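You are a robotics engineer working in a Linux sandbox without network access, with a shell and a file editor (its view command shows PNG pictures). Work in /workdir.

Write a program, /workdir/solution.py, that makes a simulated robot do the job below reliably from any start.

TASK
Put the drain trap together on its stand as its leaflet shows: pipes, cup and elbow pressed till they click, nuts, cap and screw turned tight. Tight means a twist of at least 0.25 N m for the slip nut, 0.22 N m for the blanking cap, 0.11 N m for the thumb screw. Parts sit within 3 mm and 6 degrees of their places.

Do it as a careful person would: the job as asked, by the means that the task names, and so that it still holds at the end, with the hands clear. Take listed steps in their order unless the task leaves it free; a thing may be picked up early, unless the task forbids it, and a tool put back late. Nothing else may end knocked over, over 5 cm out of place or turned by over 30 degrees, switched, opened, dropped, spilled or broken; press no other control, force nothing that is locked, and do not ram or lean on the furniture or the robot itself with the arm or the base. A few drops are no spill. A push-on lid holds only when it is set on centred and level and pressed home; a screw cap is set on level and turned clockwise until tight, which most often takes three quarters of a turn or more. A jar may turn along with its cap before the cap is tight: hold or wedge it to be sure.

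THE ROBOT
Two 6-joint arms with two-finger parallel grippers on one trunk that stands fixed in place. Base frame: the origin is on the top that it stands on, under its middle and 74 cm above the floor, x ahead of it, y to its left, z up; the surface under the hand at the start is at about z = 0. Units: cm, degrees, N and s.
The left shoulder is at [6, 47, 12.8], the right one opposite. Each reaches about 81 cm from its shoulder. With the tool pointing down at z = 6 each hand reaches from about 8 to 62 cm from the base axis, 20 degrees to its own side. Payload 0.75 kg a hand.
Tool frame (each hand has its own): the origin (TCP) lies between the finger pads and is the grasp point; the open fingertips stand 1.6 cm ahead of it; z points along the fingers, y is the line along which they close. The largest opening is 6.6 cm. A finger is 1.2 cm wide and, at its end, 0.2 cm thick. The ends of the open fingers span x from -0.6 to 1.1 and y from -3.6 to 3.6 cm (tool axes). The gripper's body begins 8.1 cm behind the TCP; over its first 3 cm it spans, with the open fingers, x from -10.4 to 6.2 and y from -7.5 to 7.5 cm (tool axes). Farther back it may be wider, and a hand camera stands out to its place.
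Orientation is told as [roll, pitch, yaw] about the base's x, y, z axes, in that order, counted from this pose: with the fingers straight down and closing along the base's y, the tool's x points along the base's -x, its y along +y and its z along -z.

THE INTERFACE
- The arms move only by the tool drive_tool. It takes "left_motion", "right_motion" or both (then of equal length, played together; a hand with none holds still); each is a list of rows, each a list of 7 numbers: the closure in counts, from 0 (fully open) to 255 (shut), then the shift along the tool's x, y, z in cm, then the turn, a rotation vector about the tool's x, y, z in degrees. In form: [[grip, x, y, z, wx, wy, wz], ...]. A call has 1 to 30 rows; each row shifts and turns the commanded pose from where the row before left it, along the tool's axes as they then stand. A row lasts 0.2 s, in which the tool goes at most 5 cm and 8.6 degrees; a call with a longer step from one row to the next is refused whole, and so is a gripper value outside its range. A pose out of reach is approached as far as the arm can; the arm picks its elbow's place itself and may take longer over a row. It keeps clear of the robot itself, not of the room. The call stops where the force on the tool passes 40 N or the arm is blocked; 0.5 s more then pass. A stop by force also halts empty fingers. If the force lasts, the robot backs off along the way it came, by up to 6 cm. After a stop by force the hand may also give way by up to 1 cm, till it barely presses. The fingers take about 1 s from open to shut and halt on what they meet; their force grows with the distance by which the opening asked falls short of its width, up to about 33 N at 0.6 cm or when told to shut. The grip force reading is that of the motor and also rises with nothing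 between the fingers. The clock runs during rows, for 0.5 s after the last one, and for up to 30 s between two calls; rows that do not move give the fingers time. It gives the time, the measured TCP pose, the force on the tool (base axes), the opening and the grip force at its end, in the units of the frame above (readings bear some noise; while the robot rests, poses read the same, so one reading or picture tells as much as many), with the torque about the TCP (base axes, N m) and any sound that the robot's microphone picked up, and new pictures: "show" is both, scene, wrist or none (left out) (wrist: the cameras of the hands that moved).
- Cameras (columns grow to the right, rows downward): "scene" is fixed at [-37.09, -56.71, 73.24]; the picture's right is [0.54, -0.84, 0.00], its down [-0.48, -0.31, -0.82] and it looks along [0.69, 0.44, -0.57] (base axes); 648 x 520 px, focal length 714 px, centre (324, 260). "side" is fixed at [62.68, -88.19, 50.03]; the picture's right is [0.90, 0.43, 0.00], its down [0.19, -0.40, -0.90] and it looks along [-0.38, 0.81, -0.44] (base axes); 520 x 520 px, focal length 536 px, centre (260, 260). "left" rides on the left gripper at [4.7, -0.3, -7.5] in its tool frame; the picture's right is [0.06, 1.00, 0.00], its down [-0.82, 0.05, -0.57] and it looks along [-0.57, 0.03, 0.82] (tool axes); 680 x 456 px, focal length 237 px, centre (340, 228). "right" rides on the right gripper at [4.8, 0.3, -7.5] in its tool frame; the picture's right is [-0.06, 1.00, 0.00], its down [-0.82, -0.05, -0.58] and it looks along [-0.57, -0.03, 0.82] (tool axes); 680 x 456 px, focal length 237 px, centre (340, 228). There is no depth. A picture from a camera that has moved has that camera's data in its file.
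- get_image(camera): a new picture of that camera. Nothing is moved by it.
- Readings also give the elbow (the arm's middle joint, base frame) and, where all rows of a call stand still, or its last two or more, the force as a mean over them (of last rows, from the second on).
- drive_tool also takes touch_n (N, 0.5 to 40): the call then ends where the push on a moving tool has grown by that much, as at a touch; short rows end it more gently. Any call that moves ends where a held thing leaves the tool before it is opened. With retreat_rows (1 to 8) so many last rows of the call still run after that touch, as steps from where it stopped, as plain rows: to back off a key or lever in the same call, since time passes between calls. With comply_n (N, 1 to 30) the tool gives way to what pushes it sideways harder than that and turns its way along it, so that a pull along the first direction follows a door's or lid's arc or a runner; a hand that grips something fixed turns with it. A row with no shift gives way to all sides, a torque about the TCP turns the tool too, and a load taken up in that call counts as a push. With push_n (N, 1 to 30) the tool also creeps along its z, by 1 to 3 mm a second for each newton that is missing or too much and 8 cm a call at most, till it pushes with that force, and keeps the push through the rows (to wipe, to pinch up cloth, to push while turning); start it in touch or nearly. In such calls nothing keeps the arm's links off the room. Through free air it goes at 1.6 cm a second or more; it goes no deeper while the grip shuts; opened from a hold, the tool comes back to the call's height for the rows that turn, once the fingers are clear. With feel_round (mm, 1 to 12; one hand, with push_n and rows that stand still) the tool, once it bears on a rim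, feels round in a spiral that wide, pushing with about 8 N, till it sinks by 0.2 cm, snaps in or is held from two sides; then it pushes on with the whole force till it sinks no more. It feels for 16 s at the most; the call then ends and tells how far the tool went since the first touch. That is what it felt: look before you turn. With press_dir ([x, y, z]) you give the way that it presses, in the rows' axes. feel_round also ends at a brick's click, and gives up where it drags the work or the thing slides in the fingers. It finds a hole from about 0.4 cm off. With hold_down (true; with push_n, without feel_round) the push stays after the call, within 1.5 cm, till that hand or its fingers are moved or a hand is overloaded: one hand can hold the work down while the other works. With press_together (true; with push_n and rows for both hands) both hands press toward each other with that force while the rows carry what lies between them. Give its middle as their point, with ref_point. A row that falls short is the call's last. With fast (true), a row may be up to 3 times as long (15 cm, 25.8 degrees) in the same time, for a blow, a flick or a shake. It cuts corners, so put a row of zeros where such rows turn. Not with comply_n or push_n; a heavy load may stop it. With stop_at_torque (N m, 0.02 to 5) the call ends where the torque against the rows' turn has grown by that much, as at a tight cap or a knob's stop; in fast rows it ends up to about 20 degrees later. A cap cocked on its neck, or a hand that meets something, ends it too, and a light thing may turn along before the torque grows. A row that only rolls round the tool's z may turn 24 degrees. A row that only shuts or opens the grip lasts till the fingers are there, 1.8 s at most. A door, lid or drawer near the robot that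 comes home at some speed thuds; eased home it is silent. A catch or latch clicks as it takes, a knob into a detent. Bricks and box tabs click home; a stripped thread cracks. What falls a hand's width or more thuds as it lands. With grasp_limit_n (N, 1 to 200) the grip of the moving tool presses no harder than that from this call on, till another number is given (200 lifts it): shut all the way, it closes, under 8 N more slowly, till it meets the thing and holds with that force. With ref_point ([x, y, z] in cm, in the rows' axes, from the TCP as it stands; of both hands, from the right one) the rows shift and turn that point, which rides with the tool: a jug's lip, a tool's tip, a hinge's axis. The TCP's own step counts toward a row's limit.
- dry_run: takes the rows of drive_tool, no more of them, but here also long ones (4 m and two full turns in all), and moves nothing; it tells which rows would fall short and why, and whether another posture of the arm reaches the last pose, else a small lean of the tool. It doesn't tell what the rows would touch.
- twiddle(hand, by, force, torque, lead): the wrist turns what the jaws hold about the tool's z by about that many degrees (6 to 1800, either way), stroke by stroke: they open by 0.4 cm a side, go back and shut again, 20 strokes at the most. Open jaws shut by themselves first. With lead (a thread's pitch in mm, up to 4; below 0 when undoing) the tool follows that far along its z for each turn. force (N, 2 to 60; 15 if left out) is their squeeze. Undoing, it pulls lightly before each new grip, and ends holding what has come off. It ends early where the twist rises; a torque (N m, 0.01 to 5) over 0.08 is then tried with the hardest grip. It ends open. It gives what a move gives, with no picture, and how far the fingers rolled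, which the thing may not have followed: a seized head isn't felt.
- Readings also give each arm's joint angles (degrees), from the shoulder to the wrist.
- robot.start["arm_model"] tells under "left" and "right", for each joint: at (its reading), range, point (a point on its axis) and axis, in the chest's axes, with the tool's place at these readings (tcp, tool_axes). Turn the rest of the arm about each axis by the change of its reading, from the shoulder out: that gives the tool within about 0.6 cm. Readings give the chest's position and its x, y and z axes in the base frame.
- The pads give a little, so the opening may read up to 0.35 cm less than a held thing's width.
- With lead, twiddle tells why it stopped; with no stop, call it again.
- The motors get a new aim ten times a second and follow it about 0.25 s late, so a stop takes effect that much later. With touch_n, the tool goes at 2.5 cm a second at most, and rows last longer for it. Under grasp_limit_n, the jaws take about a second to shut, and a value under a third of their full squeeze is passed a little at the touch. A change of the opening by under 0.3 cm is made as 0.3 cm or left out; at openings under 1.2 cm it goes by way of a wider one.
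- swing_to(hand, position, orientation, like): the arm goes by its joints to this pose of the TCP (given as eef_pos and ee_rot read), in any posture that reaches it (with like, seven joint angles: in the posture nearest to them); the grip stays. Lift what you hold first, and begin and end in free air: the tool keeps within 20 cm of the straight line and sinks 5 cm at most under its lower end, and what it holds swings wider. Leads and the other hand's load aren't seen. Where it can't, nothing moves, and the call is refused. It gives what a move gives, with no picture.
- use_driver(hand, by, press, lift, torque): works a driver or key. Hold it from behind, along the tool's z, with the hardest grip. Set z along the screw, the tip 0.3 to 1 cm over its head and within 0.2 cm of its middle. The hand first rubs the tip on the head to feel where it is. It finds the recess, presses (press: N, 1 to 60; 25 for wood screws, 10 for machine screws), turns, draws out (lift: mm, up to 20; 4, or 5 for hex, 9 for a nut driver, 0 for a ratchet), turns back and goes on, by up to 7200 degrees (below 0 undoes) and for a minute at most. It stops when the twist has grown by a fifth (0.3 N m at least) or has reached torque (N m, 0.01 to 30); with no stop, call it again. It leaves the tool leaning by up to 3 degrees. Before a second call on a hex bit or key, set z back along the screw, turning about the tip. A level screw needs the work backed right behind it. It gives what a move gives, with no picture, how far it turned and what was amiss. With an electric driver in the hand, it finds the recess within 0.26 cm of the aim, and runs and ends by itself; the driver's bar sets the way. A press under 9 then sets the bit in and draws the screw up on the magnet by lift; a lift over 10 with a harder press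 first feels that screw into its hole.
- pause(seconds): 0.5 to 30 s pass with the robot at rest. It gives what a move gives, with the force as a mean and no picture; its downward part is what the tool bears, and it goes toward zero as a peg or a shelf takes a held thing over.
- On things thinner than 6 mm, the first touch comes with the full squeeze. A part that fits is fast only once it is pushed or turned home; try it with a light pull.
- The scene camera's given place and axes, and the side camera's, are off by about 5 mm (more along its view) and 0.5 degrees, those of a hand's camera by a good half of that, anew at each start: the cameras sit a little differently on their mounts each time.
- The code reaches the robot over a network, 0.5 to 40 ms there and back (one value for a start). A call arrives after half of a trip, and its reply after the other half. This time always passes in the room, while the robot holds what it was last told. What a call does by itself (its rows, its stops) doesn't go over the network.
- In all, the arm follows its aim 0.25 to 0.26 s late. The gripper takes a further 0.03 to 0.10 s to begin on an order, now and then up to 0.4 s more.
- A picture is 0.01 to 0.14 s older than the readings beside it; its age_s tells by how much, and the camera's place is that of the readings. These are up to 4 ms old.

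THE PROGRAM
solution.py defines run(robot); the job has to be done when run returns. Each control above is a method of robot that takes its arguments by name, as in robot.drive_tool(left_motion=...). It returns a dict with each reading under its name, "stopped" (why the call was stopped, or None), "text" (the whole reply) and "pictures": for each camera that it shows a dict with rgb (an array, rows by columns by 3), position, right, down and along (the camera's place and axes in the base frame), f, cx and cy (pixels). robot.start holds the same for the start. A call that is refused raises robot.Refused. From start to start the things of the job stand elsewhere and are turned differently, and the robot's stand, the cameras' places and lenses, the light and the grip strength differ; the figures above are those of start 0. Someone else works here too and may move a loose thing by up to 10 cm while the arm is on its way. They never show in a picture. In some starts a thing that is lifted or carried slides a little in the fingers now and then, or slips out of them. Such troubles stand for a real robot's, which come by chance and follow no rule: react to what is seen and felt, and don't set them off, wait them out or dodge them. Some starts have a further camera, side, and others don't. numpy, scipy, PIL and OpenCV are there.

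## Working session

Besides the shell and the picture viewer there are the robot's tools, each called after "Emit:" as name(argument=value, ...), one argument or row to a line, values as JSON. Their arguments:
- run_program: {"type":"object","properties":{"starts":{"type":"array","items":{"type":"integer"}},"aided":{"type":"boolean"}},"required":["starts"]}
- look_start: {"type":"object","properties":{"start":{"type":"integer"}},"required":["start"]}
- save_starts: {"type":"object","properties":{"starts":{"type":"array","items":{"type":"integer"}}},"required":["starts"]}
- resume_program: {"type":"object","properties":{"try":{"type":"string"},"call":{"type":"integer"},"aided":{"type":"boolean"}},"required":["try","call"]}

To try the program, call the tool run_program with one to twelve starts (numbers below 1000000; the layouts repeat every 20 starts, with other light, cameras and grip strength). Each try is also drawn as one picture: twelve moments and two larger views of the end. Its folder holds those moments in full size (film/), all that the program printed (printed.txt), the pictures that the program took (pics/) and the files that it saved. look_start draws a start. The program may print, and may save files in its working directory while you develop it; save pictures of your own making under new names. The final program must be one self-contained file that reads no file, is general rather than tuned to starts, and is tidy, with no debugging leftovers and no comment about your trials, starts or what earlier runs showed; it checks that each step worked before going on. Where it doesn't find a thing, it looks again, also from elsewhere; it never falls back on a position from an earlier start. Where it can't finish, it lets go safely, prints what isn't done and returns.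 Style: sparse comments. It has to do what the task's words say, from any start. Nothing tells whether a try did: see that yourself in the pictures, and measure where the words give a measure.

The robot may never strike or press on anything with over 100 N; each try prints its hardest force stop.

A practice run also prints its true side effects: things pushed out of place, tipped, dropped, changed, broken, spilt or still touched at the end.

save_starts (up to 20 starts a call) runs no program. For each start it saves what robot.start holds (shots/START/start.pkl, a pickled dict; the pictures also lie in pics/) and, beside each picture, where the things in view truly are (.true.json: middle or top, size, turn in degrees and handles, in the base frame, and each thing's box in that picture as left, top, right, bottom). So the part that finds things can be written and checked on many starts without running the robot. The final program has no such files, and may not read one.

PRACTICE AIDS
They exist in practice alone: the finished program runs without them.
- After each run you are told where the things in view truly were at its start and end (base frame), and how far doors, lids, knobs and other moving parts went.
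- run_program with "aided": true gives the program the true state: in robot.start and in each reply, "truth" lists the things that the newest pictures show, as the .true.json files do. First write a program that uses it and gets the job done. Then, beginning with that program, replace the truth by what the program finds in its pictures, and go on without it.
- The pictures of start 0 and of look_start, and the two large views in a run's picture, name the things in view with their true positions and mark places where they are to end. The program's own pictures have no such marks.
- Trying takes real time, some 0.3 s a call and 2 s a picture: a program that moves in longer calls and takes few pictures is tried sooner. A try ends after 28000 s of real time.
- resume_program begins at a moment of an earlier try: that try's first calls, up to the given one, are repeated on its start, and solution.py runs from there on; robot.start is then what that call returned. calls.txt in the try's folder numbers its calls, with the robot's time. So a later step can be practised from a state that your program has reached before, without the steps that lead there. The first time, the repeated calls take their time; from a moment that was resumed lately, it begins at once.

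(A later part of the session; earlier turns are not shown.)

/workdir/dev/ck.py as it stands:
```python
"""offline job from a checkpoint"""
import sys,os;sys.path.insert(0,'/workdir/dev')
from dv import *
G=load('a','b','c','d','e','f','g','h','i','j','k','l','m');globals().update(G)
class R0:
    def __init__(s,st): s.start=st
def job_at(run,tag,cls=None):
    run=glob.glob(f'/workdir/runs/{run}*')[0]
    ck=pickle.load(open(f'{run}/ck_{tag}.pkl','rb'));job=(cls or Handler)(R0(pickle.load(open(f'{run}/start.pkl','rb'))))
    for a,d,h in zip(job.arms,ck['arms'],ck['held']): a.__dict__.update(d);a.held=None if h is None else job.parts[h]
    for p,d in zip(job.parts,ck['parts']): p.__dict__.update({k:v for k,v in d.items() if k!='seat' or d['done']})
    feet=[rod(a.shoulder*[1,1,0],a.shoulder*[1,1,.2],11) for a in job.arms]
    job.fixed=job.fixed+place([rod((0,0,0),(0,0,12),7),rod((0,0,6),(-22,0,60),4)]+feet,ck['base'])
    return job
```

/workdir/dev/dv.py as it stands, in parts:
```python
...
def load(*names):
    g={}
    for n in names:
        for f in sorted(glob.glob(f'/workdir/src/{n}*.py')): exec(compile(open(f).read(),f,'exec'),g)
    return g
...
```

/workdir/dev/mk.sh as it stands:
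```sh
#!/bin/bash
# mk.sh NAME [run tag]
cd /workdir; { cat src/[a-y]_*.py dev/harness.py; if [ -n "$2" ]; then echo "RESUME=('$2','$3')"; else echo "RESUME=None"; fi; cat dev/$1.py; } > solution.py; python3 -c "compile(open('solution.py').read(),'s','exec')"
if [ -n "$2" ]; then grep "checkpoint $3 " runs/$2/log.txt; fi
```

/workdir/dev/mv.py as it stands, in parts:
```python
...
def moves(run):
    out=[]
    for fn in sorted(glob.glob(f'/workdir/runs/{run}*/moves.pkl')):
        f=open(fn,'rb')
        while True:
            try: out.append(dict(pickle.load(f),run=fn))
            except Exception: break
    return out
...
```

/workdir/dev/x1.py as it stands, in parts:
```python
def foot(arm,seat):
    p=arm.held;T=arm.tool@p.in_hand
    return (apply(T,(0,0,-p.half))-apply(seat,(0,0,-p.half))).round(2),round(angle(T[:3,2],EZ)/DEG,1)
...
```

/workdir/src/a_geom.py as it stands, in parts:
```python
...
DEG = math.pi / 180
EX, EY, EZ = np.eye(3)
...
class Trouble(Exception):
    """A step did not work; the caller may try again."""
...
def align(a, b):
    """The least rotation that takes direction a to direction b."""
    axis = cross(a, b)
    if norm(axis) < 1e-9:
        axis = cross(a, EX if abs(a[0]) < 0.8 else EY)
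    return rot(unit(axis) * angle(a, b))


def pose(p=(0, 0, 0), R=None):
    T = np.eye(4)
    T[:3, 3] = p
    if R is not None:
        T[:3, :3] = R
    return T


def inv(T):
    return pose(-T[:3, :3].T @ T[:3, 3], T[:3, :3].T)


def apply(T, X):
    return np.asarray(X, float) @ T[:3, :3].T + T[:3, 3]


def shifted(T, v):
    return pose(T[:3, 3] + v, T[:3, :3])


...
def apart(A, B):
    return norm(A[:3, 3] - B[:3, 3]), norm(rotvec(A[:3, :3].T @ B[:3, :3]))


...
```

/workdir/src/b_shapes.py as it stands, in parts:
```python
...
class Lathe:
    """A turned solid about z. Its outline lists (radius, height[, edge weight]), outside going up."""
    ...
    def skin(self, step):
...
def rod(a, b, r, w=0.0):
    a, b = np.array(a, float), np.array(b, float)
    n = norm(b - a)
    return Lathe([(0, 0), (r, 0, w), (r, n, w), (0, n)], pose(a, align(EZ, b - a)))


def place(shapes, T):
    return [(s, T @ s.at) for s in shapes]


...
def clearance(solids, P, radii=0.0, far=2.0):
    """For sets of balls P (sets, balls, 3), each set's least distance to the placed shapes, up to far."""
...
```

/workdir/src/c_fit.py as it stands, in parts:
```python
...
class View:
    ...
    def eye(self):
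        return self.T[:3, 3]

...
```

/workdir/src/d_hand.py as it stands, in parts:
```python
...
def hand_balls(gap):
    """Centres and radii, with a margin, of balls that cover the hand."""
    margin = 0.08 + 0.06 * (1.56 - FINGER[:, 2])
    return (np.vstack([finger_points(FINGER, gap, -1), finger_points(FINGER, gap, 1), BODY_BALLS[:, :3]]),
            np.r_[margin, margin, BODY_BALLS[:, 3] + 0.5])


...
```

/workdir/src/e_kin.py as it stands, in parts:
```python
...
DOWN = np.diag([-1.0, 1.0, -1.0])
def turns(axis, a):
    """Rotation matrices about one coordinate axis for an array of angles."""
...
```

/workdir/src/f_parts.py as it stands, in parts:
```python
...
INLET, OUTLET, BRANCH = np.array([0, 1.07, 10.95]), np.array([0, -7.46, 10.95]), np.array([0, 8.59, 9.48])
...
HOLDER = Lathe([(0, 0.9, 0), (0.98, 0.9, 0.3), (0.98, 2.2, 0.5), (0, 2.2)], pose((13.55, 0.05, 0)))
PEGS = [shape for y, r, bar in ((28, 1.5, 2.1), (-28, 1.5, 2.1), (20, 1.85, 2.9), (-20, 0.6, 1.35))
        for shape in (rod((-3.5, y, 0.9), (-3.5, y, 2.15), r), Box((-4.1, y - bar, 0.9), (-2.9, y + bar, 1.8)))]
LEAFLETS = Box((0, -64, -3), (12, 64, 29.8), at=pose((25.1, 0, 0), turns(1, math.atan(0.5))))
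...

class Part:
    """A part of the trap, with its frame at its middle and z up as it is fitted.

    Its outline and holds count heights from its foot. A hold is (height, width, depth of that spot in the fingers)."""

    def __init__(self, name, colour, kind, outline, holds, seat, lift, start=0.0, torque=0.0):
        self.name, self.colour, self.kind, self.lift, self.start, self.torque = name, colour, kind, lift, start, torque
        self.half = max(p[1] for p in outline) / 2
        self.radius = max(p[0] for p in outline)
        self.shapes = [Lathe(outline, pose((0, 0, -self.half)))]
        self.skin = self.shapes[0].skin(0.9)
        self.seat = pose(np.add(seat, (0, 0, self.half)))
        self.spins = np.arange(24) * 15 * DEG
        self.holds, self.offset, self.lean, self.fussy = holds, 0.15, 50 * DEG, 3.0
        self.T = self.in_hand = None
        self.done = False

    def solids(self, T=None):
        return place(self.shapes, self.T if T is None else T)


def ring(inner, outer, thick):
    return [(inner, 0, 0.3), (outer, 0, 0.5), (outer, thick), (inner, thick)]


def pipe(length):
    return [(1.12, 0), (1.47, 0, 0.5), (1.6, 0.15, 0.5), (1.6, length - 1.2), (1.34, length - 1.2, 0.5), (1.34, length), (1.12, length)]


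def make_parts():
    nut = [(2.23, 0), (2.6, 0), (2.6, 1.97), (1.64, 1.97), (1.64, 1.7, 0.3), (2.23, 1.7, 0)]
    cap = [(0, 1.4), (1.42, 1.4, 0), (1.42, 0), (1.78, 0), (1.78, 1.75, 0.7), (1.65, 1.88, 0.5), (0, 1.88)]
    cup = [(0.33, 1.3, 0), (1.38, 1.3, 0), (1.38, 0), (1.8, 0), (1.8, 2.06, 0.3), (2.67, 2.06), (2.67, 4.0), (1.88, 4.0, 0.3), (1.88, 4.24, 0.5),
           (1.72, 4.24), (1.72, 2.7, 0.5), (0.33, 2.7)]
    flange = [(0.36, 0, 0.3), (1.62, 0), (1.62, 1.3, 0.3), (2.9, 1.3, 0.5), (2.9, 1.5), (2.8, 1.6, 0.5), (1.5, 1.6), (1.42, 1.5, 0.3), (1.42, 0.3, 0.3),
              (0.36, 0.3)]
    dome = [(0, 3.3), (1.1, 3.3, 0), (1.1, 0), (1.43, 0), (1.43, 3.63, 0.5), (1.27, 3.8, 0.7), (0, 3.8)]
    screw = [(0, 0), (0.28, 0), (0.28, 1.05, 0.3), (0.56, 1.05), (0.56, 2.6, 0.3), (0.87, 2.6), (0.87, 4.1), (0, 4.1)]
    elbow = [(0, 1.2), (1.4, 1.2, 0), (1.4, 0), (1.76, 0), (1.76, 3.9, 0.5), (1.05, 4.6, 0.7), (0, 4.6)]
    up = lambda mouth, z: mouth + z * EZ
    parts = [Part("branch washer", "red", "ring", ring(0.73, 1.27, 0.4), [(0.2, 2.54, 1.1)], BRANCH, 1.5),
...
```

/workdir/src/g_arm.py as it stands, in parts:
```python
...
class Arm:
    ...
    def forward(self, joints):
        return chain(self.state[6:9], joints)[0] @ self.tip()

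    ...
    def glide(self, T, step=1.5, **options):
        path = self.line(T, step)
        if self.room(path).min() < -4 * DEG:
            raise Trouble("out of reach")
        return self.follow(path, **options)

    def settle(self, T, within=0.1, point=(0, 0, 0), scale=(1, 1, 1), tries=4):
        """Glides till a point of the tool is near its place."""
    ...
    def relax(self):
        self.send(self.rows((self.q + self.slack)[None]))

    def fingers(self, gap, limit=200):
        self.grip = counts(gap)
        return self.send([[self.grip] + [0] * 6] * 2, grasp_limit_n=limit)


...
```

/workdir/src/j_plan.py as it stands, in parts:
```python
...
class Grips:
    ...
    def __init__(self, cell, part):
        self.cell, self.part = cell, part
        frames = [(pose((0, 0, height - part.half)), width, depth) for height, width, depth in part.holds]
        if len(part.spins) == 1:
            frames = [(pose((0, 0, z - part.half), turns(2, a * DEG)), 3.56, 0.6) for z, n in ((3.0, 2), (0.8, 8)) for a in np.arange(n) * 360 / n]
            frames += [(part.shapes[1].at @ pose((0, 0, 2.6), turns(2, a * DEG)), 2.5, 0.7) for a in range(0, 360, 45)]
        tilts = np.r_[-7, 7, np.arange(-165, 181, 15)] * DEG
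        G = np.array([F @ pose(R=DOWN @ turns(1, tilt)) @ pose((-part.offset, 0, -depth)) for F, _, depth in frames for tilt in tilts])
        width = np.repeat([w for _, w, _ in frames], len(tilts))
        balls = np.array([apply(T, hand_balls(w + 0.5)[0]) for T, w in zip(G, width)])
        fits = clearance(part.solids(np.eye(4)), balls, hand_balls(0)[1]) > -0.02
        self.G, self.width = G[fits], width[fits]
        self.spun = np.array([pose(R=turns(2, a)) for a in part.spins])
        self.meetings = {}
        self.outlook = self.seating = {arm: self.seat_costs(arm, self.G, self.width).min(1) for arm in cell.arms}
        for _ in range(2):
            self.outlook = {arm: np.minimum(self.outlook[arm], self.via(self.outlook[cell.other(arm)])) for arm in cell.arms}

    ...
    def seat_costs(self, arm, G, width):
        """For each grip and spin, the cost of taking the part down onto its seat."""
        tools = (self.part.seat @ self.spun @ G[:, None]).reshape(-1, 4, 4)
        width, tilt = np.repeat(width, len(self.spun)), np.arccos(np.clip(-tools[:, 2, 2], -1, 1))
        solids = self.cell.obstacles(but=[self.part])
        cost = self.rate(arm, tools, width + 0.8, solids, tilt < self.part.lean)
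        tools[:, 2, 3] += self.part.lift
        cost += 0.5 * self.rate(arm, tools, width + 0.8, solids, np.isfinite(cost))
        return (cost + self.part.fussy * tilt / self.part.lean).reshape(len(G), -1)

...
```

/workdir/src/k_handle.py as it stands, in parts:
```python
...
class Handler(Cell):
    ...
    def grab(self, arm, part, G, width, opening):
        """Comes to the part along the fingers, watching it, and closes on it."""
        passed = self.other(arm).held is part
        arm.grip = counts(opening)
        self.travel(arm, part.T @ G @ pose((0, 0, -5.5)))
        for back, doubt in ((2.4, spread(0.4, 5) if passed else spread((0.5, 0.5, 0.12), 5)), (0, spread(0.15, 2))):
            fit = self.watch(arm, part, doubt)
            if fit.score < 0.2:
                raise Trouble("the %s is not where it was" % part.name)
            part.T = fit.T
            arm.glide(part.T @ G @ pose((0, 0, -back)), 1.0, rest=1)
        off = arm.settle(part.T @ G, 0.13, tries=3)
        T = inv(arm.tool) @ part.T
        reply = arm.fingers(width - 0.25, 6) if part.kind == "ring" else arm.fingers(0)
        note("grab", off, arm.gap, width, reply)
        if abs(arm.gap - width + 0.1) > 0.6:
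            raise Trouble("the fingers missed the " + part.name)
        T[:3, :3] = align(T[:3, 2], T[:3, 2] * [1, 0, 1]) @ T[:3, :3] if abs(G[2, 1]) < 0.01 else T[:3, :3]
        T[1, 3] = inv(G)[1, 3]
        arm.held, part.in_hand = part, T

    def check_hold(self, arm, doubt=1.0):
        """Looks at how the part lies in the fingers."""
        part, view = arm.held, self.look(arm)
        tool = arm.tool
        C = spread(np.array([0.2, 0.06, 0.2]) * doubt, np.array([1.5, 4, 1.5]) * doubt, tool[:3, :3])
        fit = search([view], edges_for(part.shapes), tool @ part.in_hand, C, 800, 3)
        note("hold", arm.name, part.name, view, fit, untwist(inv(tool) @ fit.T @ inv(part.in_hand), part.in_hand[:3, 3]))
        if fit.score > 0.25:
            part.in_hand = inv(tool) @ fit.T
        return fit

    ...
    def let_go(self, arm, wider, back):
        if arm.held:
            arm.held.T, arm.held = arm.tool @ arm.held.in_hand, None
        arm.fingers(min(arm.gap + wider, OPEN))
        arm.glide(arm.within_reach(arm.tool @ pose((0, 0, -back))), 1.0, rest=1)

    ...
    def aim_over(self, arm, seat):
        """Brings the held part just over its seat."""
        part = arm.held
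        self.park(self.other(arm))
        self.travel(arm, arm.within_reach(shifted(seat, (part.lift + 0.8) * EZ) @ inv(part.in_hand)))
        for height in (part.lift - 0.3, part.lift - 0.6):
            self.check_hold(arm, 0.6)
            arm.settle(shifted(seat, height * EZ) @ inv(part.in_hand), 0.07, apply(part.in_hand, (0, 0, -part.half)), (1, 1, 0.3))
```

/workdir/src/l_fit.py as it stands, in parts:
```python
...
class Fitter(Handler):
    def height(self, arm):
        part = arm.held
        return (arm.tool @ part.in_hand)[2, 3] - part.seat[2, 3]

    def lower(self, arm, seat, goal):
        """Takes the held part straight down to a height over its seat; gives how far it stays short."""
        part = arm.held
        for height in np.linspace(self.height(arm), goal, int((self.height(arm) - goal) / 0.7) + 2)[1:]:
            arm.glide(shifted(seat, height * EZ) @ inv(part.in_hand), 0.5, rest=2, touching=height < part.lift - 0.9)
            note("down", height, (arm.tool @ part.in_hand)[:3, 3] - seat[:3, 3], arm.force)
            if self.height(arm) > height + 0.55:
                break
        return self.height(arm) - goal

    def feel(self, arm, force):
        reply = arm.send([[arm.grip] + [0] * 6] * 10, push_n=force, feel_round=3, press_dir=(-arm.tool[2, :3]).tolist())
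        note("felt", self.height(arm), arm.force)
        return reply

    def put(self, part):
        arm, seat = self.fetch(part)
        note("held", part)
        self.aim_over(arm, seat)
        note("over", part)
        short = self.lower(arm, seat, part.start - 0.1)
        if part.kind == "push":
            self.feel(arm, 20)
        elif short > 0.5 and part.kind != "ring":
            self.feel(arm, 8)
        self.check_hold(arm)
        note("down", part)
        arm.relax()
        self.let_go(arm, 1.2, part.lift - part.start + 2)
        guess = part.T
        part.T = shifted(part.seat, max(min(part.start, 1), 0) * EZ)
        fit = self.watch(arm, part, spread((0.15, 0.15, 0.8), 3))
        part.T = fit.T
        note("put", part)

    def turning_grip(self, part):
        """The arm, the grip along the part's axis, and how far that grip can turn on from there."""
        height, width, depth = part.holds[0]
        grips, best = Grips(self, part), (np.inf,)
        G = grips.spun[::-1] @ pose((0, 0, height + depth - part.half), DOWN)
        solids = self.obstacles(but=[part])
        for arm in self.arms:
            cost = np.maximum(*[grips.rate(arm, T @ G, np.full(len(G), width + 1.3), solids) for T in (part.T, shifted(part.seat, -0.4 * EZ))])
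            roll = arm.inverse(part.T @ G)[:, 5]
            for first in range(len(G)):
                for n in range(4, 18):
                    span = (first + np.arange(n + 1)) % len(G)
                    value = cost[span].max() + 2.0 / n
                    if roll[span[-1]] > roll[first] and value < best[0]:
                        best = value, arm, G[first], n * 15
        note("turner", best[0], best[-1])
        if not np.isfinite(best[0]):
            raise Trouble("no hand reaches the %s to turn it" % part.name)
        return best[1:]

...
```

View /workdir/v/s.png

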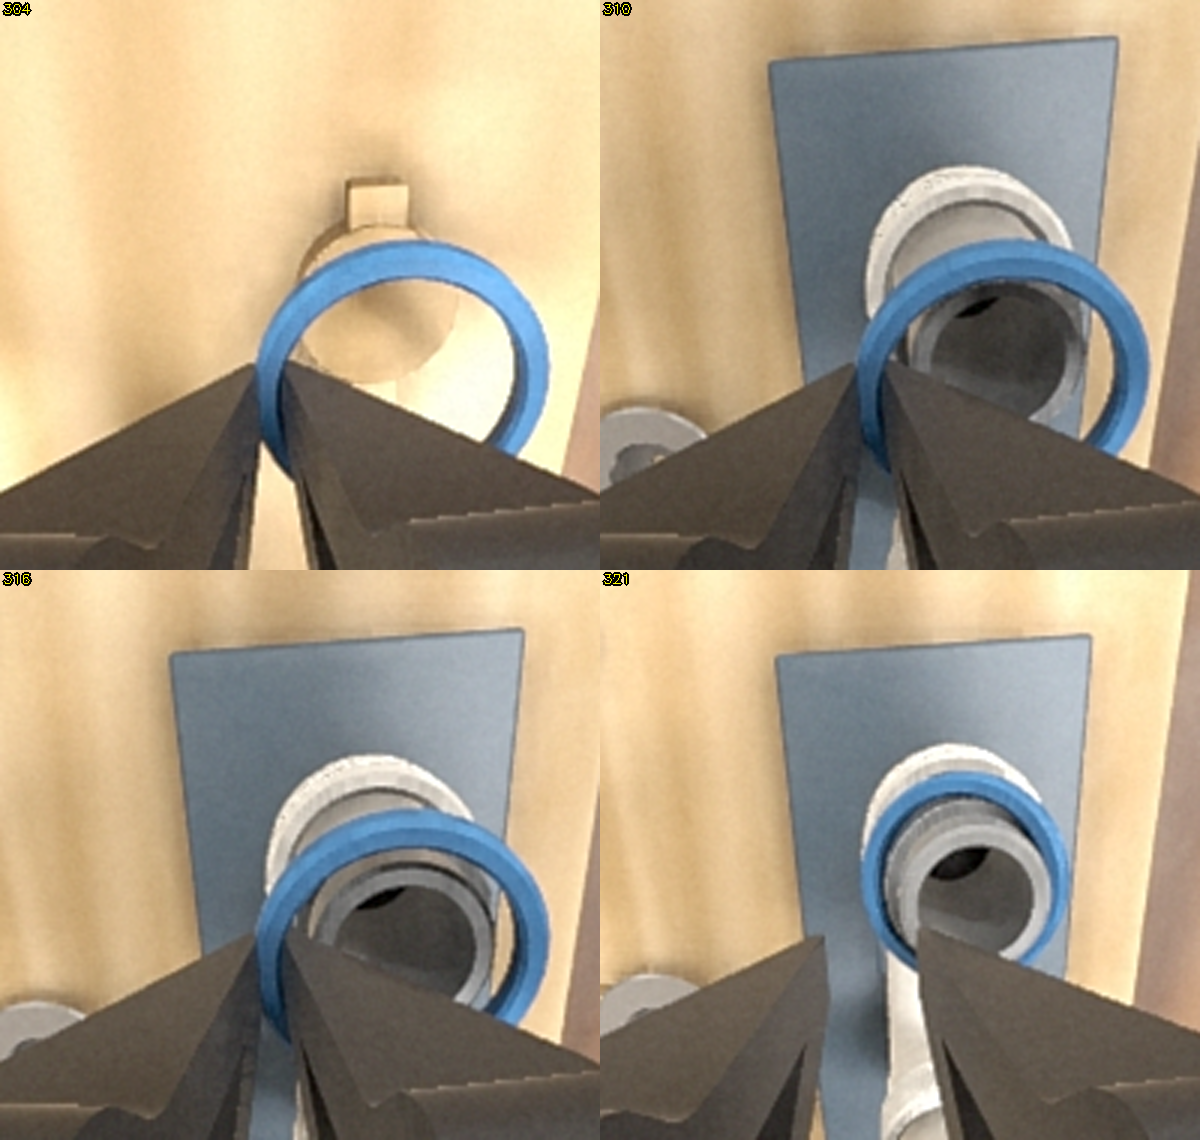

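```bash
cd /workdir && cp -r src dev/src_v1 && python3 - <<'E'
import re
def sub(f,a,b,n=1):
    s=open(f).read();assert a in s,(f,a);open(f,'w').write(s.replace(a,b,n))
f='src/f_parts.py'
sub(f,"for y, r, bar in ((28, 1.5, 2.1), (-28, 1.5, 2.1), (20, 1.85, 2.9), (-20, 0.6, 1.35))\n        for shape in (rod((-3.5, y, 0.9), (-3.5, y, 2.15), r)","for y, r, bar in ((28, 1.45, 2.2), (-28, 1.45, 2.2), (20, 1.72, 3.0), (-20, 0.5, 1.45))\n        for shape in (rod((-3.5, y, 0.9), (-3.5, y, 2.1), r)")
s=open(f).read();s=s[:s.index('class Part:')]+'''class Part:
    """A part of the trap, with its frame at its middle and z up as it is fitted. Heights given here count from its foot.

    A hold is (height, width, depth of that spot in the fingers). The part is brought to its seat from the height
    lift above it, and let go at the height start."""

    def __init__(self, name, colour, kind, outline, holds, seat, lift, start=0.0, torque=0.0, squeeze=200):
        self.name, self.colour, self.kind, self.lift, self.start = name, colour, kind, lift, start
        self.torque, self.squeeze = torque, squeeze
        self.half = max(p[1] for p in outline) / 2
        self.radius = max(p[0] for p in outline)
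        self.shapes = [Lathe(outline, pose((0, 0, -self.half)))]
        self.skin = self.shapes[0].skin(0.9)
        self.seat = pose(np.add(seat, (0, 0, self.half)))
        self.spins = np.arange(24) * 15 * DEG
        self.holds = [(pose((0, 0, height - self.half)), width, depth) for height, width, depth in holds]
        self.tilts, self.lean, self.sink = np.r_[-7, 7, np.arange(-165, 181, 15)] * DEG, 50 * DEG, 0.0
        self.T = self.in_hand = None
        self.done = False

    def solids(self, T=None):
        return place(self.shapes, self.T if T is None else T)


def ring(inner, outer, thick):
    return [(inner, 0, 0.3), (outer, 0, 0.5), (outer, thick), (inner, thick)]


def pipe(length):
    return [(1.12, 0), (1.47, 0, 0.5), (1.6, 0.15, 0.5), (1.6, length - 1.2), (1.34, length - 1.2, 0.5), (1.34, length), (1.12, length)]


def make_seal(mouth, length):
    """A seal is too soft to be held across; it is pinched by its wall."""
    seal = Part("pipe seal", "blue", "ring", ring(1.66, 2.05, 0.6), [], mouth, length - 1.2, length - 1.85)
    seal.holds = [(pose((0, y, 0.25)), 0.38, 1.56) for y in (-1.85, 1.85)]
    seal.tilts, seal.sink = np.array([-21, -14, -7, 0, 7, 14, 21]) * DEG, 0.45
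    return seal


def make_elbow():
    outline = [(0, 1.2), (1.4, 1.2, 0), (1.4, 0), (1.76, 0), (1.76, 3.9, 0.5), (1.05, 4.6, 0.7), (0, 4.6)]
    elbow = Part("outlet elbow", "grey", "push", outline, [(3.0, 3.52, 0.6)], OUTLET + 3 * EZ, 2.2)
    spout = pose((0, 0, 2.9 - elbow.half), align(EZ, EX))
    elbow.shapes.append(Lathe([(0, 1, 0), (1.5, 1, 0), (1.5, 3.22), (1.25, 3.22), (1.25, 1.9, 0), (0, 1.9)], spout))
    elbow.skin = np.vstack([shape.skin(0.9) for shape in elbow.shapes])
    elbow.holds = [(F @ pose(R=turns(2, a * DEG)), width, 0.6) for a in range(0, 360, 30) for F, width, step in (
        (elbow.holds[0][0], 3.52, 180), (pose((0, 0, 0.7 - elbow.half)), 3.52, 30), (spout @ pose((0, 0, 2.7)), 3.0, 30)) if a % step == 0]
    elbow.seat[:3, :3], elbow.spins = turns(2, -math.pi / 2), np.zeros(1)
    return elbow


def make_parts():
    nut = [(2.23, 0), (2.6, 0), (2.6, 1.97), (1.64, 1.97), (1.64, 1.7, 0.3), (2.23, 1.7, 0)]
    cap = [(0, 1.4), (1.42, 1.4, 0), (1.42, 0), (1.78, 0), (1.78, 1.75, 0.7), (1.65, 1.88, 0.5), (0, 1.88)]
    cup = [(0.33, 1.3, 0), (1.38, 1.3, 0), (1.38, 0), (1.8, 0), (1.8, 2.06, 0.3), (2.67, 2.06), (2.67, 4.0), (1.88, 4.0, 0.3), (1.88, 4.24, 0.5),
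           (1.72, 4.24), (1.72, 2.7, 0.5), (0.33, 2.7)]
    flange = [(0.36, 0, 0.3), (1.62, 0), (1.62, 1.3, 0.3), (2.9, 1.3, 0.5), (2.9, 1.5), (2.8, 1.6, 0.5), (1.5, 1.6), (1.42, 1.5, 0.3), (1.42, 0.3, 0.3),
              (0.36, 0.3)]
    dome = [(0, 3.3), (1.1, 3.3, 0), (1.1, 0), (1.43, 0), (1.43, 3.63, 0.5), (1.27, 3.8, 0.7), (0, 3.8)]
    screw = [(0, 0), (0.28, 0), (0.28, 1.05, 0.3), (0.56, 1.05), (0.56, 2.6, 0.3), (0.87, 2.6), (0.87, 4.1), (0, 4.1)]
    stacks = ((INLET, 8.2), (OUTLET, 6.2))
    parts = [Part("branch washer", "red", "ring", ring(0.73, 1.27, 0.4), [(0.2, 2.54, 1.1)], BRANCH, 1.5, squeeze=5),
             Part("long pipe", "white", "push", pipe(8.2), [(z, 3.2, 0.6) for z in (6.0, 4.6, 3.0, 1.4)], INLET - 2 * EZ, 3.0),
             Part("short pipe", "grey", "push", pipe(6.2), [(z, 3.2, 0.6) for z in (4.0, 2.7, 1.2)], OUTLET - 2 * EZ, 3.0),
             Part("blanking cap", "black", "thread", cap, [(1.05, 3.5, 0.8)], BRANCH - EZ, 2.6, 0.95, 0.22),
             *[make_seal(mouth, length) for mouth, length in stacks],
             *[Part("slip nut", "white", "thread", nut, [(1.1, 5.1, 0.8)], mouth - 1.1 * EZ, length + 0.1, length - 4.5, 0.25) for mouth, length in stacks],
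             Part("waste cup", "white", "push", cup, [(3.1, 5.34, 0.7), (1.0, 3.6, 0.7)], INLET + 5 * EZ, 2.2),
             make_elbow(),
             Part("waste gasket", "black", "ring", ring(1.93, 2.86, 0.4), [(0.2, 5.66, 1.1)], INLET + 9 * EZ, 1.5, squeeze=3),
             Part("waste flange", "metal", "lay", flange, [(1.45, 5.7, 1.1), (0.5, 3.24, 0.9)], INLET + 8.1 * EZ, 2.5),
             Part("thumb screw", "brass", "thread", screw, [(3.4, 1.74, 0.9), (1.8, 1.12, 1.0)], INLET + 7.35 * EZ, 2.1, 0.6, 0.11),
             Part("strainer dome", "metal", "lay", dome, [(2.8, 2.86, 0.7), (1.2, 2.86, 0.7)], INLET + 8.4 * EZ, 4.0)]
    for k, y in ((0, -20), (4, 28), (5, -28), (10, 20)):
        parts[k].T = pose((-3.5, y, 1.8 + parts[k].half))
    return parts
'''
open(f,'w').write(s)
f='src/j_plan.py'
s=open(f).read();a=s.index("        frames = [(pose");b=s.index("        self.G, self.width")
s=s[:a]+'''        G = np.array([F @ pose(R=DOWN @ turns(1, tilt)) @ pose((0.11 * (0.1 - depth) - 0.12, 0, -depth)) for F, _, depth in part.holds for tilt in part.tilts])
        width = np.repeat([w for _, w, _ in part.holds], len(part.tilts))
        balls = np.array([[apply(T @ pose((0, 0, -back)), hand_balls(w + 0.5)[0]) for back in np.arange(6) * 0.6] for T, w in zip(G, width)])
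        fits = clearance(part.solids(np.eye(4)), balls, hand_balls(0)[1]).min(1) > -0.02
'''+s[b:]
s=s.replace("tools = (self.part.seat @ self.spun @ G[:, None]).reshape(-1, 4, 4)","tools = (shifted(self.part.seat, self.part.start * EZ) @ self.spun @ G[:, None]).reshape(-1, 4, 4)")
s=s.replace("tools[:, 2, 3] += self.part.lift\n","tools[:, 2, 3] += self.part.lift - self.part.start\n").replace("self.part.fussy * tilt","3 * tilt")
open(f,'w').write(s)
f='src/k_handle.py'
sub(f,"""        off = arm.settle(part.T @ G, 0.13, tries=3)
        T = inv(arm.tool) @ part.T
        reply = arm.fingers(width - 0.25, 6) if part.kind == "ring" else arm.fingers(0)
""","""        off = apart(arm.tool, part.T @ G)[0]
        if off < 0.8:
            off = arm.settle(part.T @ G, 0.13, tries=3)
        if off > 0.5:
            raise Trouble("the hand is held off the " + part.name)
        if part.sink:
            arm.glide(shifted(part.T @ G, -(part.sink + 0.1) * EZ), 0.3, rest=2, touching=True)
        T = inv(arm.tool) @ part.T
        reply = arm.fingers(0, part.squeeze)
""")
sub(f,"if abs(arm.gap - width + 0.1) > 0.6:","if abs(arm.gap - width + 0.1) > min(0.6, 0.5 * width):")
sub(f,"np.array([1.5, 4, 1.5]) * doubt, tool","np.array([1.5, 4, 1.5]) * doubt * (0.25 if part.kind == \"ring\" else 1), tool")
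sub(f,"for height in (part.lift - 0.3, part.lift - 0.6):","for height in (part.lift - 0.2, part.lift - 0.5):")
f='src/l_fit.py'
sub(f,"short = self.lower(arm, seat, part.start - 0.1)","short = self.lower(arm, seat, part.start - 0.1 - 0.5 * part.sink)")
sub(f,"            self.feel(arm, 20)\n","            for force in (20, 30, 30):\n                if 'snap' in self.feel(arm, force)['text']:\n                    break\n")
sub(f,"self.let_go(arm, 1.2, part.lift - part.start + 2)","self.let_go(arm, 0.8 if part.sink else 1.2, part.lift - part.start + 2)")
sub(f,"        height, width, depth = part.holds[0]\n","        F, width, depth = part.holds[0]\n")
sub(f,"pose((0, 0, height + depth - part.half), DOWN)","F @ pose((0, 0, depth), DOWN)")
E
dev/mk.sh x3 018_start7 done3
```

```text
== checkpoint done3 at call 286, t 401, cpu 2
```

Emit:
resume_program(
  try="018_start7",
  call=286,
  aided=true,
)

```text
start 7: the program ran to its end; ended at 453 s after 37 calls; force stops 1, the hardest at 40 N; side effects: tp board is still touched; picture: runs/024_start7/film.png
truly, at the start (base frame, cm): pipe seal middle [28.8, 22.5, 2.1], turned -90.0 degrees; pipe seal middle [28.8, -33.5, 2.1], turned -90.0 degrees; branch washer middle [28.8, -25.5, 2.0], turned -90.0 degrees; waste gasket middle [28.8, 14.5, 2.0], turned -90.0 degrees; waste flange middle [43.3, -4.4, 1.7], turned -171.0 degrees; strainer dome middle [44.8, -18.3, 2.8], turned 19.0 degrees; long pipe middle [53.3, 6.4, 2.4], turned -180.0 degrees; short pipe middle [43.8, 4.1, 2.4], turned 128.0 degrees; slip nut middle [33.2, 31.7, 1.0], turned -68.0 degrees; slip nut middle [42.3, -34.3, 1.9], turned 93.0 degrees; outlet elbow middle [53.8, -34.3, 1.7], turned -81.0 degrees; blanking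 cap middle [53.2, -25.6, 1.0], turned -178.0 degrees; waste cup middle [48.1, 19.3, 3.0], turned -54.0 degrees; thumb screw middle [53.0, -10.6, 0.9], turned 35.0 degrees; trap stand middle [32.3, -5.5, 5.9], turned -90.0 degrees; trap parts board middle [37.3, -5.5, 1.1], turned -90.0 degrees
truly, at the end (base frame, cm): pipe seal middle [32.4, -4.5, 11.2], turned 17.0 degrees; pipe seal middle [28.9, -33.5, 2.1], turned -88.0 degrees; waste gasket middle [28.8, 14.5, 2.0], turned -90.0 degrees; waste flange middle [43.3, -4.4, 1.7], turned -171.0 degrees; strainer dome middle [44.8, -18.3, 2.8], turned 19.0 degrees; long pipe middle [32.3, -4.5, 13.1], turned -73.0 degrees; short pipe middle [32.3, -13.0, 12.0], turned -105.0 degrees; slip nut middle [33.2, 31.7, 1.0], turned -68.0 degrees; slip nut middle [42.3, -34.3, 1.9], turned 93.0 degrees; outlet elbow middle [53.8, -34.3, 1.7], turned -81.0 degrees; blanking cap middle [32.3, 3.0, 9.4], turned -86.0 degrees; waste cup middle [48.1, 19.3, 3.0], turned -54.0 degrees; thumb screw middle [53.0, -10.6, 0.9], turned 35.0 degrees; trap stand middle [32.3, -5.5, 5.9], turned -90.0 degrees; trap parts board middle [37.3, -5.5, 1.1], turned -90.0 degrees; yellow t-shirt middle [36.9, -60.7, 3.7], its own corners (two of the hem, then the upper outer ends) [[37.3, -68.6, 0.6], [36.5, -61.4, 0.6], [46.7, -55.8, 0.6], [29.2, -66.2, 0.6]], the middle of its top edge [39.2, -52.3, 1.0], 21% lying open
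<run_path>.Trouble: the fingers missed the pipe seal
```

```bash
cd /workdir && cut -c1-220 runs/024*/log.txt | grep -v '^ *File\|^    \|Traceback'; cat > dev/mvs.py <<'E'
"""mvs.py RUN tag from to: logged moves"""
import sys;sys.path.insert(0,'/workdir/dev')
from ck import *
run,tag,a0,a1=sys.argv[1:5]
f=open(glob.glob(f'/workdir/runs/{run}*/moves.pkl')[0],'rb');job=job_at(run,tag)
while True:
    try:e=pickle.load(f)
    except Exception:break
    if int(a0)<=e['n']<=int(a1):
        a=job.arms[e['arm']=='right'];T=a.forward(e['q1']+a.state[:6]);P=a.forward(e['path'][-1]+a.state[:6])
        print(e['n'],e['arm'],T[:3,3].round(2),'off',(T[:3,3]-P[:3,3]).round(2),'z',T[:3,2].round(2),'y',T[:3,1].round(2),'F',e['force'].round(0),'lag',((e['aim1']-e['q1'])/DEG).round(1),'stop' if e['stopped'] else '')
E
python3 dev/mvs.py 024 done4 312 330
```

```text
#289 watch left pipe seal sure 0.00 score 0.77 n122 [ 0.02  0.08 -0.08] [ 1.2 -1.6 -0. ]
#291 watch left pipe seal sure 0.00 score 0.72 n118 [ 0.01  0.01 -0.02] [-0.4 -0.2 -0. ]
#296 grab 0.08 0.32 0.38 F 32.4 0.0
#298 hold left pipe seal sure 0.00 score 0.74 n78 [-0.01  0.06 -0.27] [0.1 0.2 0. ]
#298 TRUE held pipe seal [-3.7 27.6  6.9] tilt 2 yaw -89.00 believed [-3.67 27.69  6.73] seat [ 0.    1.07 11.25]
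== checkpoint held4 at call 298, t 417, cpu 1
#300 hold left pipe seal sure 0.56 score 0.66 n80 [ 0.01  0.01 -0.02] [0.  0.1 0. ]
#305 hold left pipe seal sure 0.57 score 0.67 n79 [ 0.    0.   -0.03] [0.  0.1 0. ]
#309 TRUE over pipe seal [ 0.   0.8 17.7] tilt 4 yaw 16.00 believed [-0.03  0.98 17.77] seat [ 0.    1.07 11.25]
== checkpoint over4 at call 309, t 432, cpu 1
#310 down 6.03 [ 0.01 -0.03  5.9 ] [  5.38 -10.98   3.05]
#311 hold left pipe seal sure 0.56 score 0.65 n80 [ 0.01  0.   -0.02] [ 0.1 -0.1  0. ]
#311 TRUE down pipe seal [ 0.   0.9 17.1] tilt 3 yaw 16.00 believed [ 0.02  0.95 17.15] seat [ 0.    1.07 11.25]
   #313 t436 drive_tool : heard: pop
#315 watch left pipe seal sure 0.53 score 0.80 n44 [ 0.13  0.02 -0.75] [ 0.2 -0.6 -0. ]
#315 TRUE put pipe seal [ 0.1  1.  11.2] tilt 0 yaw 17.00 believed [ 0.13  1.09 11.5 ] seat [ 0.    1.07 11.25]
== checkpoint put4 at call 315, t 437, cpu 1
== checkpoint done4 at call 315, t 437, cpu 1
#318 watch right pipe seal sure 0.78 score 0.77 n128 [-0.06 -0.   -0.05] [3.4 1.4 0. ]
#320 watch right pipe seal sure 0.80 score 0.70 n121 [-0.02  0.03 -0.  ] [0.3 0.2 0. ]
   #323 t453 drive_tool : stopped in row 1 (right hand): the force on the tool passed its limit at 40 N (the readings are from after the stop)
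#323 grab 0.13 0.95 0.38 F 0.1 0.1
<run_path>.Trouble: the fingers missed the pipe seal
313 left [-1.6   2.6  20.93] off [-0.13  0.01  0.03] z [-0.06 -0.23 -0.97] y [-0.97  0.26 -0.  ] F [-3.  7. -2.] lag [ 0.1  0.4 -2.2 -0.1  1.2 -0.3] 
315 left [-1.76 43.94 26.44] off [-0.02  0.06  0.69] z [ 0.02 -0.   -1.  ] y [0.48 0.88 0.01] F [ 6. -3.  5.] lag [ 0.1 -1.2 -0.1  0.1 -0.1  0.1] 
316 right [ -1.9  -27.31   9.57] off [-0.12 -0.06  0.16] z [ 0.01  0.01 -1.  ] y [-0.97 -0.26 -0.01] F [1. 0. 4.] lag [ 0.1  0.1 -0.   0.2 -0.3 -0.1] 
318 right [ -1.6  -27.52   6.29] off [0.05 0.04 0.03] z [-0.02  0.07 -1.  ] y [-0.97 -0.25  0.01] F [0. 1. 3.] lag [-0.1 -0.3  0.2  0.1 -0.3  0.1] 
320 right [ -1.67 -27.48   3.97] off [ 0.04 -0.08  0.09] z [-0.03  0.07 -1.  ] y [-0.97 -0.25  0.01] F [1. 0. 3.] lag [ 0.1 -0.1  0.3  0.4 -0.5 -0.2] 
321 right [ -1.66 -27.47   3.76] off [ 0.05 -0.07  0.44] z [-0.02  0.07 -1.  ] y [-0.97 -0.26  0.  ] F [-3. -3. 22.] lag [ 0.2  0.5  0.4  0.5 -1.1  0.1] 
```

```bash
cd /workdir && cat > dev/ed.py <<'E'
def sub(f,a,b,n=1):
    f='/workdir/'+(f if '/' in f else [p for p in __import__('glob').glob('/workdir/src/'+f+'_*')][0][9:])
    s=open(f).read();assert a in s,(f,a);open(f,'w').write(s.replace(a,b,n))
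E
python3 - <<'E'
import sys;sys.path.insert(0,'dev');from ed import *
sub('k',"""-(part.sink + 0.1) * EZ), 0.3, rest=2, touching=True)
""","""-part.sink * EZ), 0.3, rest=2, touching=True)
            arm.relax()
""")
sub('l',"""        short = self.lower(arm, seat, part.start - 0.1 - 0.5 * part.sink)
""","""        goal = part.start - 0.1
        if part.sink:
            goal = part.start + 0.05 - part.half - apply(inv(part.in_hand), hand_balls(0)[0])[:, 2].min()
        short = self.lower(arm, seat, goal)
""")
sub('l',"for height in np.linspace(self.height(arm), goal, int((self.height(arm) - goal) / 0.7) + 2)[1:]:","for height in np.linspace(self.height(arm), goal, int(abs(self.height(arm) - goal) / 0.7) + 2)[1:]:")
sub('l',"0.8 if part.sink else 1.2","0.95 if part.sink else 1.2")
E
dev/mk.sh x3 018_start7 done3
cat > dev/lg.sh <<'E'
#!/bin/bash
# lg.sh RUN [pattern]: short log
grep -v '^  File\|^    [ a-z~^]\|Traceback\|checkpoint \(held\|over\|put\)' /workdir/runs/$1*/log.txt | grep "${2:-.}" | sed 's/ seat \[[^]]*\]//; s/  */ /g; s/\[ /[/g; s/drive_tool //; s/(the readings are from after the stop)//' | cut -c1-${3:-190}
E
chmod +x dev/lg.sh
```

```text
== checkpoint done3 at call 286, t 401, cpu 2
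```

Emit:
resume_program(
  try="018_start7",
  call=286,
  aided=true,
)

```text
start 7: the program ran to its end; ended at 1008 s after 348 calls; force stops 0; side effects: none; picture: runs/025_start7/film.png
truly, at the start (base frame, cm): pipe seal middle [28.8, 22.5, 2.1], turned -90.0 degrees; pipe seal middle [28.8, -33.5, 2.1], turned -90.0 degrees; branch washer middle [28.8, -25.5, 2.0], turned -90.0 degrees; waste gasket middle [28.8, 14.5, 2.0], turned -90.0 degrees; waste flange middle [43.3, -4.4, 1.7], turned -171.0 degrees; strainer dome middle [44.8, -18.3, 2.8], turned 19.0 degrees; long pipe middle [53.3, 6.4, 2.4], turned -180.0 degrees; short pipe middle [43.8, 4.1, 2.4], turned 128.0 degrees; slip nut middle [33.2, 31.7, 1.0], turned -68.0 degrees; slip nut middle [42.3, -34.3, 1.9], turned 93.0 degrees; outlet elbow middle [53.8, -34.3, 1.7], turned -81.0 degrees; blanking cap middle [53.2, -25.6, 1.0], turned -178.0 degrees; waste cup middle [48.1, 19.3, 3.0], turned -54.0 degrees; thumb screw middle [53.0, -10.6, 0.9], turned 35.0 degrees; trap stand middle [32.3, -5.5, 5.9], turned -90.0 degrees; trap parts board middle [37.3, -5.5, 1.1], turned -90.0 degrees
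truly, at the end (base frame, cm): pipe seal middle [32.8, -4.2, 11.2], turned 14.0 degrees; pipe seal middle [32.7, -12.9, 11.2], turned -135.0 degrees; waste gasket middle [28.8, 14.7, 2.0], turned -90.0 degrees; waste flange middle [43.4, -4.3, 1.7], turned -171.0 degrees; strainer dome middle [44.9, -18.3, 2.8], turned 19.0 degrees; long pipe middle [32.7, -4.3, 13.0], turned -73.0 degrees; short pipe middle [32.7, -12.8, 12.0], turned -104.0 degrees; slip nut middle [32.7, -4.3, 10.9], turned 61.0 degrees; slip nut middle [32.7, -12.8, 10.9], turned -36.0 degrees; outlet elbow middle [32.7, -13.4, 16.3], turned -90.0 degrees; blanking cap middle [32.7, 3.2, 9.4], turned -86.0 degrees; waste cup middle [32.7, -4.3, 18.0], turned -130.0 degrees; thumb screw middle [53.0, -10.6, 0.9], turned 35.0 degrees; trap stand middle [32.7, -5.3, 5.9], turned -90.0 degrees; trap parts board middle [37.4, -5.4, 1.1], turned -90.0 degrees; filter leaflet middle [66.7, -7.0, 13.3], turned -90.0 degrees
<run_path>.Trouble: the waste gasket is not where it was
```

```bash
cd /workdir && dev/lg.sh 025 | grep -v 'watch\|hold \|turning\|swing_to\|stroke\|snug\|torque grew'
```

```text
#297 grab 0.07 0.31 0.38 F 33.1 0.1
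#299 TRUE held pipe seal [-3.5 28.2 6.5] tilt 2 yaw -89.00 believed [-3.5 28.35 6.46]
#307 TRUE over pipe seal [0. 0.9 17.7] tilt 3 yaw 16.00 believed [-0.01 1.03 17.64]
#308 down 6.12 [0.07 -0. 6.05] [7.63 -14.19 4.88]
#309 TRUE down pipe seal [0.1 1. 17.3] tilt 2 yaw 17.00 believed [0.07 1.01 17.33]
#313 TRUE put pipe seal [0.1 1. 15.5] tilt 24 yaw 16.00 believed [0.23 1.03 11.78]
== checkpoint done4 at call 313, t 435, cpu 1
#322 grab 0.07 0.37 0.38 F 0.0 33.4
#324 TRUE held pipe seal [-3.4 -28.1 6.9] tilt 1 yaw -88.00 believed [-3.51 -28.07 6.83]
#331 TRUE over pipe seal [0.1 -7.6 15.9] tilt 4 yaw -133.00 believed [-0. -7.47 15.82]
#332 down 3.99 [-0.03 -0.07 3.71] [0.94 0.75 3.09]
#333 TRUE down pipe seal [0.1 -7.7 15. ] tilt 4 yaw -133.00 believed [0.04 -7.53 14.92]
#337 TRUE put pipe seal [0. -7.4 11.2] tilt 0 yaw -133.00 believed [0. -7.42 11.17]
== checkpoint done5 at call 337, t 466, cpu 2
#345 grab 0.12 5.03 5.10 F 33.1 0.0
#347 TRUE held slip nut [0.7 37.2 5.5] tilt 0 yaw -68.00 believed [0.72 37.31 5.52]
#357 TRUE over slip nut [0. 1.1 18.5] tilt 1 yaw 82.00 believed [0. 1.08 18.58]
#358 down 7.05 [0.09 0. 6.96] [8.9 -16.89 5.12]
#359 down 6.36 [0.04 -0.05 6.32] [9.22 -16.3 4.99]
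#360 down 5.67 [0.09 -0.07 5.61] [9.28 -16.52 4.54]
#361 down 4.98 [-0.02 -0.13 5.07] [8.1 -15.92 4.61]
#362 down 4.29 [-0.08 -0.11 4.76] [6.8 -14.61 4.74]
#363 down 3.60 [0.01 -0.07 4.05] [6.02 -11.25 2.41]
#364 TRUE down slip nut [0. 1. 14.8] tilt 1 yaw 82.00 believed [0.08 0.92 14.87]
#368 TRUE put slip nut [0. 1. 11.8] tilt 0 yaw 84.00 believed [0.03 1. 11.92]
#368 turner 0.24 255
#379 grab 0.10 4.98 5.10 F 0.1 32.8
#427 TRUE tight slip nut [0. 1. 10.9] tilt 0 yaw 61.00 believed [0.05 0.97 10.95]
== checkpoint done6 at call 427, t 617, cpu 4
#436 grab 0.07 5.08 5.10 F 0.0 33.0
#438 TRUE held slip nut [9.9 -28.9 6.3] tilt 0 yaw 93.00 believed [9.98 -28.83 6.45]
#447 TRUE over slip nut [-0.2 -7.5 16.3] tilt 0 yaw -22.00 believed [-0.05 -7.51 16.47]
#448 down 4.96 [0.06 0.08 5.02] [2.15 2.79 3.03]
#449 down 4.29 [-0.07 0.1 4.43] [0.18 0.93 3.05]
#450 down 3.62 [0.02 0.07 3.77] [0.29 1.19 3.15]
#451 down 2.94 [0.03 0.07 3.07] [0.56 1. 3.07]
#452 down 2.27 [0.09 0.09 2.64] [0.19 0.98 8.38]
#453 down 1.60 [0.09 -0.12 2.2 ] [-0.43 -0.87 17.23]
 #454 t665 {'push_n': 8, 'feel_round': 3}: the right tool went since the first touch: [-0.01, -0.02, -1.42] | heard: pop | stopped in row 10 (right hand): it sank and bears again, or is held
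#454 felt 0.80 [-0.15 -0.68 10.36]
#455 TRUE down slip nut [0. -7.5 11.8] tilt 0 yaw -30.00 believed [0.07 -7.46 11.53]
#459 TRUE put slip nut [0. -7.5 11.8] tilt 0 yaw -30.00 believed [0.08 -7.45 11.76]
#459 turner 0.33 210
#470 grab 0.08 5.10 5.10 F 0.1 32.7
#531 TRUE tight slip nut [0.2 -7.3 10.9] tilt 0 yaw -36.00 believed [0.14 -7.53 10.89]
== checkpoint done7 at call 531, t 795, cpu 6
#539 grab 0.10 5.24 5.34 F 32.6 0.0
#541 TRUE held waste cup [15.7 24.9 7.1] tilt 1 yaw -54.00 believed [15.58 24.98 7.2 ]
#551 TRUE over waste cup [0.1 1.1 19.7] tilt 3 yaw -128.00 believed [-0.05 0.96 19.83]
#552 down 1.14 [0. 0.01 1.14] [8.33 -17.69 6.47]
#553 down 0.52 [-0.01 0.02 1.12] [6.68 -14.89 6.98]
 #554 t845 {'push_n': 20, 'feel_round': 3}: the left tool went since the first touch: [0.24, -0.05, -0.21]
#554 felt 0.04 [-2.17 -2.56 12.14]
 #555 t862 {'push_n': 30, 'feel_round': 3}: the left tool went since the first touch: [0.04, 0.24, -0.12]
#555 felt -0.09 [-5.22 -3.81 12.9 ]
 #556 t876 {'push_n': 30, 'feel_round': 3}: the left tool went since the first touch: [-0.06, -0.03, -0.2] | heard: snap | stopped in row 10 (left hand): it sank and bears again, or is held 
#556 felt -0.27 [-3.59 -5.32 13.27]
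#557 TRUE down waste cup [0.4 1.2 18. ] tilt 0 yaw -130.00 believed [0.06 1.01 18.25]
#561 TRUE put waste cup [0.4 1.2 18. ] tilt 0 yaw -130.00 believed [0.05 1. 18.19]
== checkpoint done8 at call 561, t 880, cpu 7
#572 grab 0.15 2.69 3.00 F 0.1 33.6
#585 grab 0.17 3.33 3.52 F 32.9 32.9
#598 grab 0.08 2.67 3.00 F 33.5 33.1
#603 TRUE held outlet elbow [-11.2 -5.2 11.1] tilt 73 yaw -135.00 believed [-11.1 -4.94 11.77]
#608 TRUE over outlet elbow [0.3 -8.1 18.1] tilt 0 yaw -91.00 believed [0.02 -7.46 18.17]
#609 down 1.24 [-0.06 0.01 1.12] [0.31 1.03 3.16]
#610 down 0.57 [-0.04 -0.03 0.31] [6.52 6.95 2.43]
#611 down -0.10 [-0.07 -0.03 0.3 ] [4.8 4.91 8.81]
 #612 t974 {'push_n': 20, 'feel_round': 3}: the right tool went since the first touch: [0.08, -0.16, -0.35] | heard: snap | stopped in row 10 (right hand): it sank and bears again, or is hel
#612 felt -0.02 [1.86 2.43 11.37]
#613 TRUE down outlet elbow [0.4 -8.2 16.3] tilt 6 yaw -90.00 believed [0.1 -7.58 16.46]
#617 TRUE put outlet elbow [0.4 -7.9 16.3] tilt 0 yaw -90.00 believed [0.1 -7.36 16.48]
== checkpoint done9 at call 617, t 978, cpu 8
#626 grab 0.10 5.78 5.66 F 2.2 0.0
 #627 t993 : stopped in row 4 (left hand): the held thing left the tool
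<run_path>.Trouble: the waste gasket is not where it was
```

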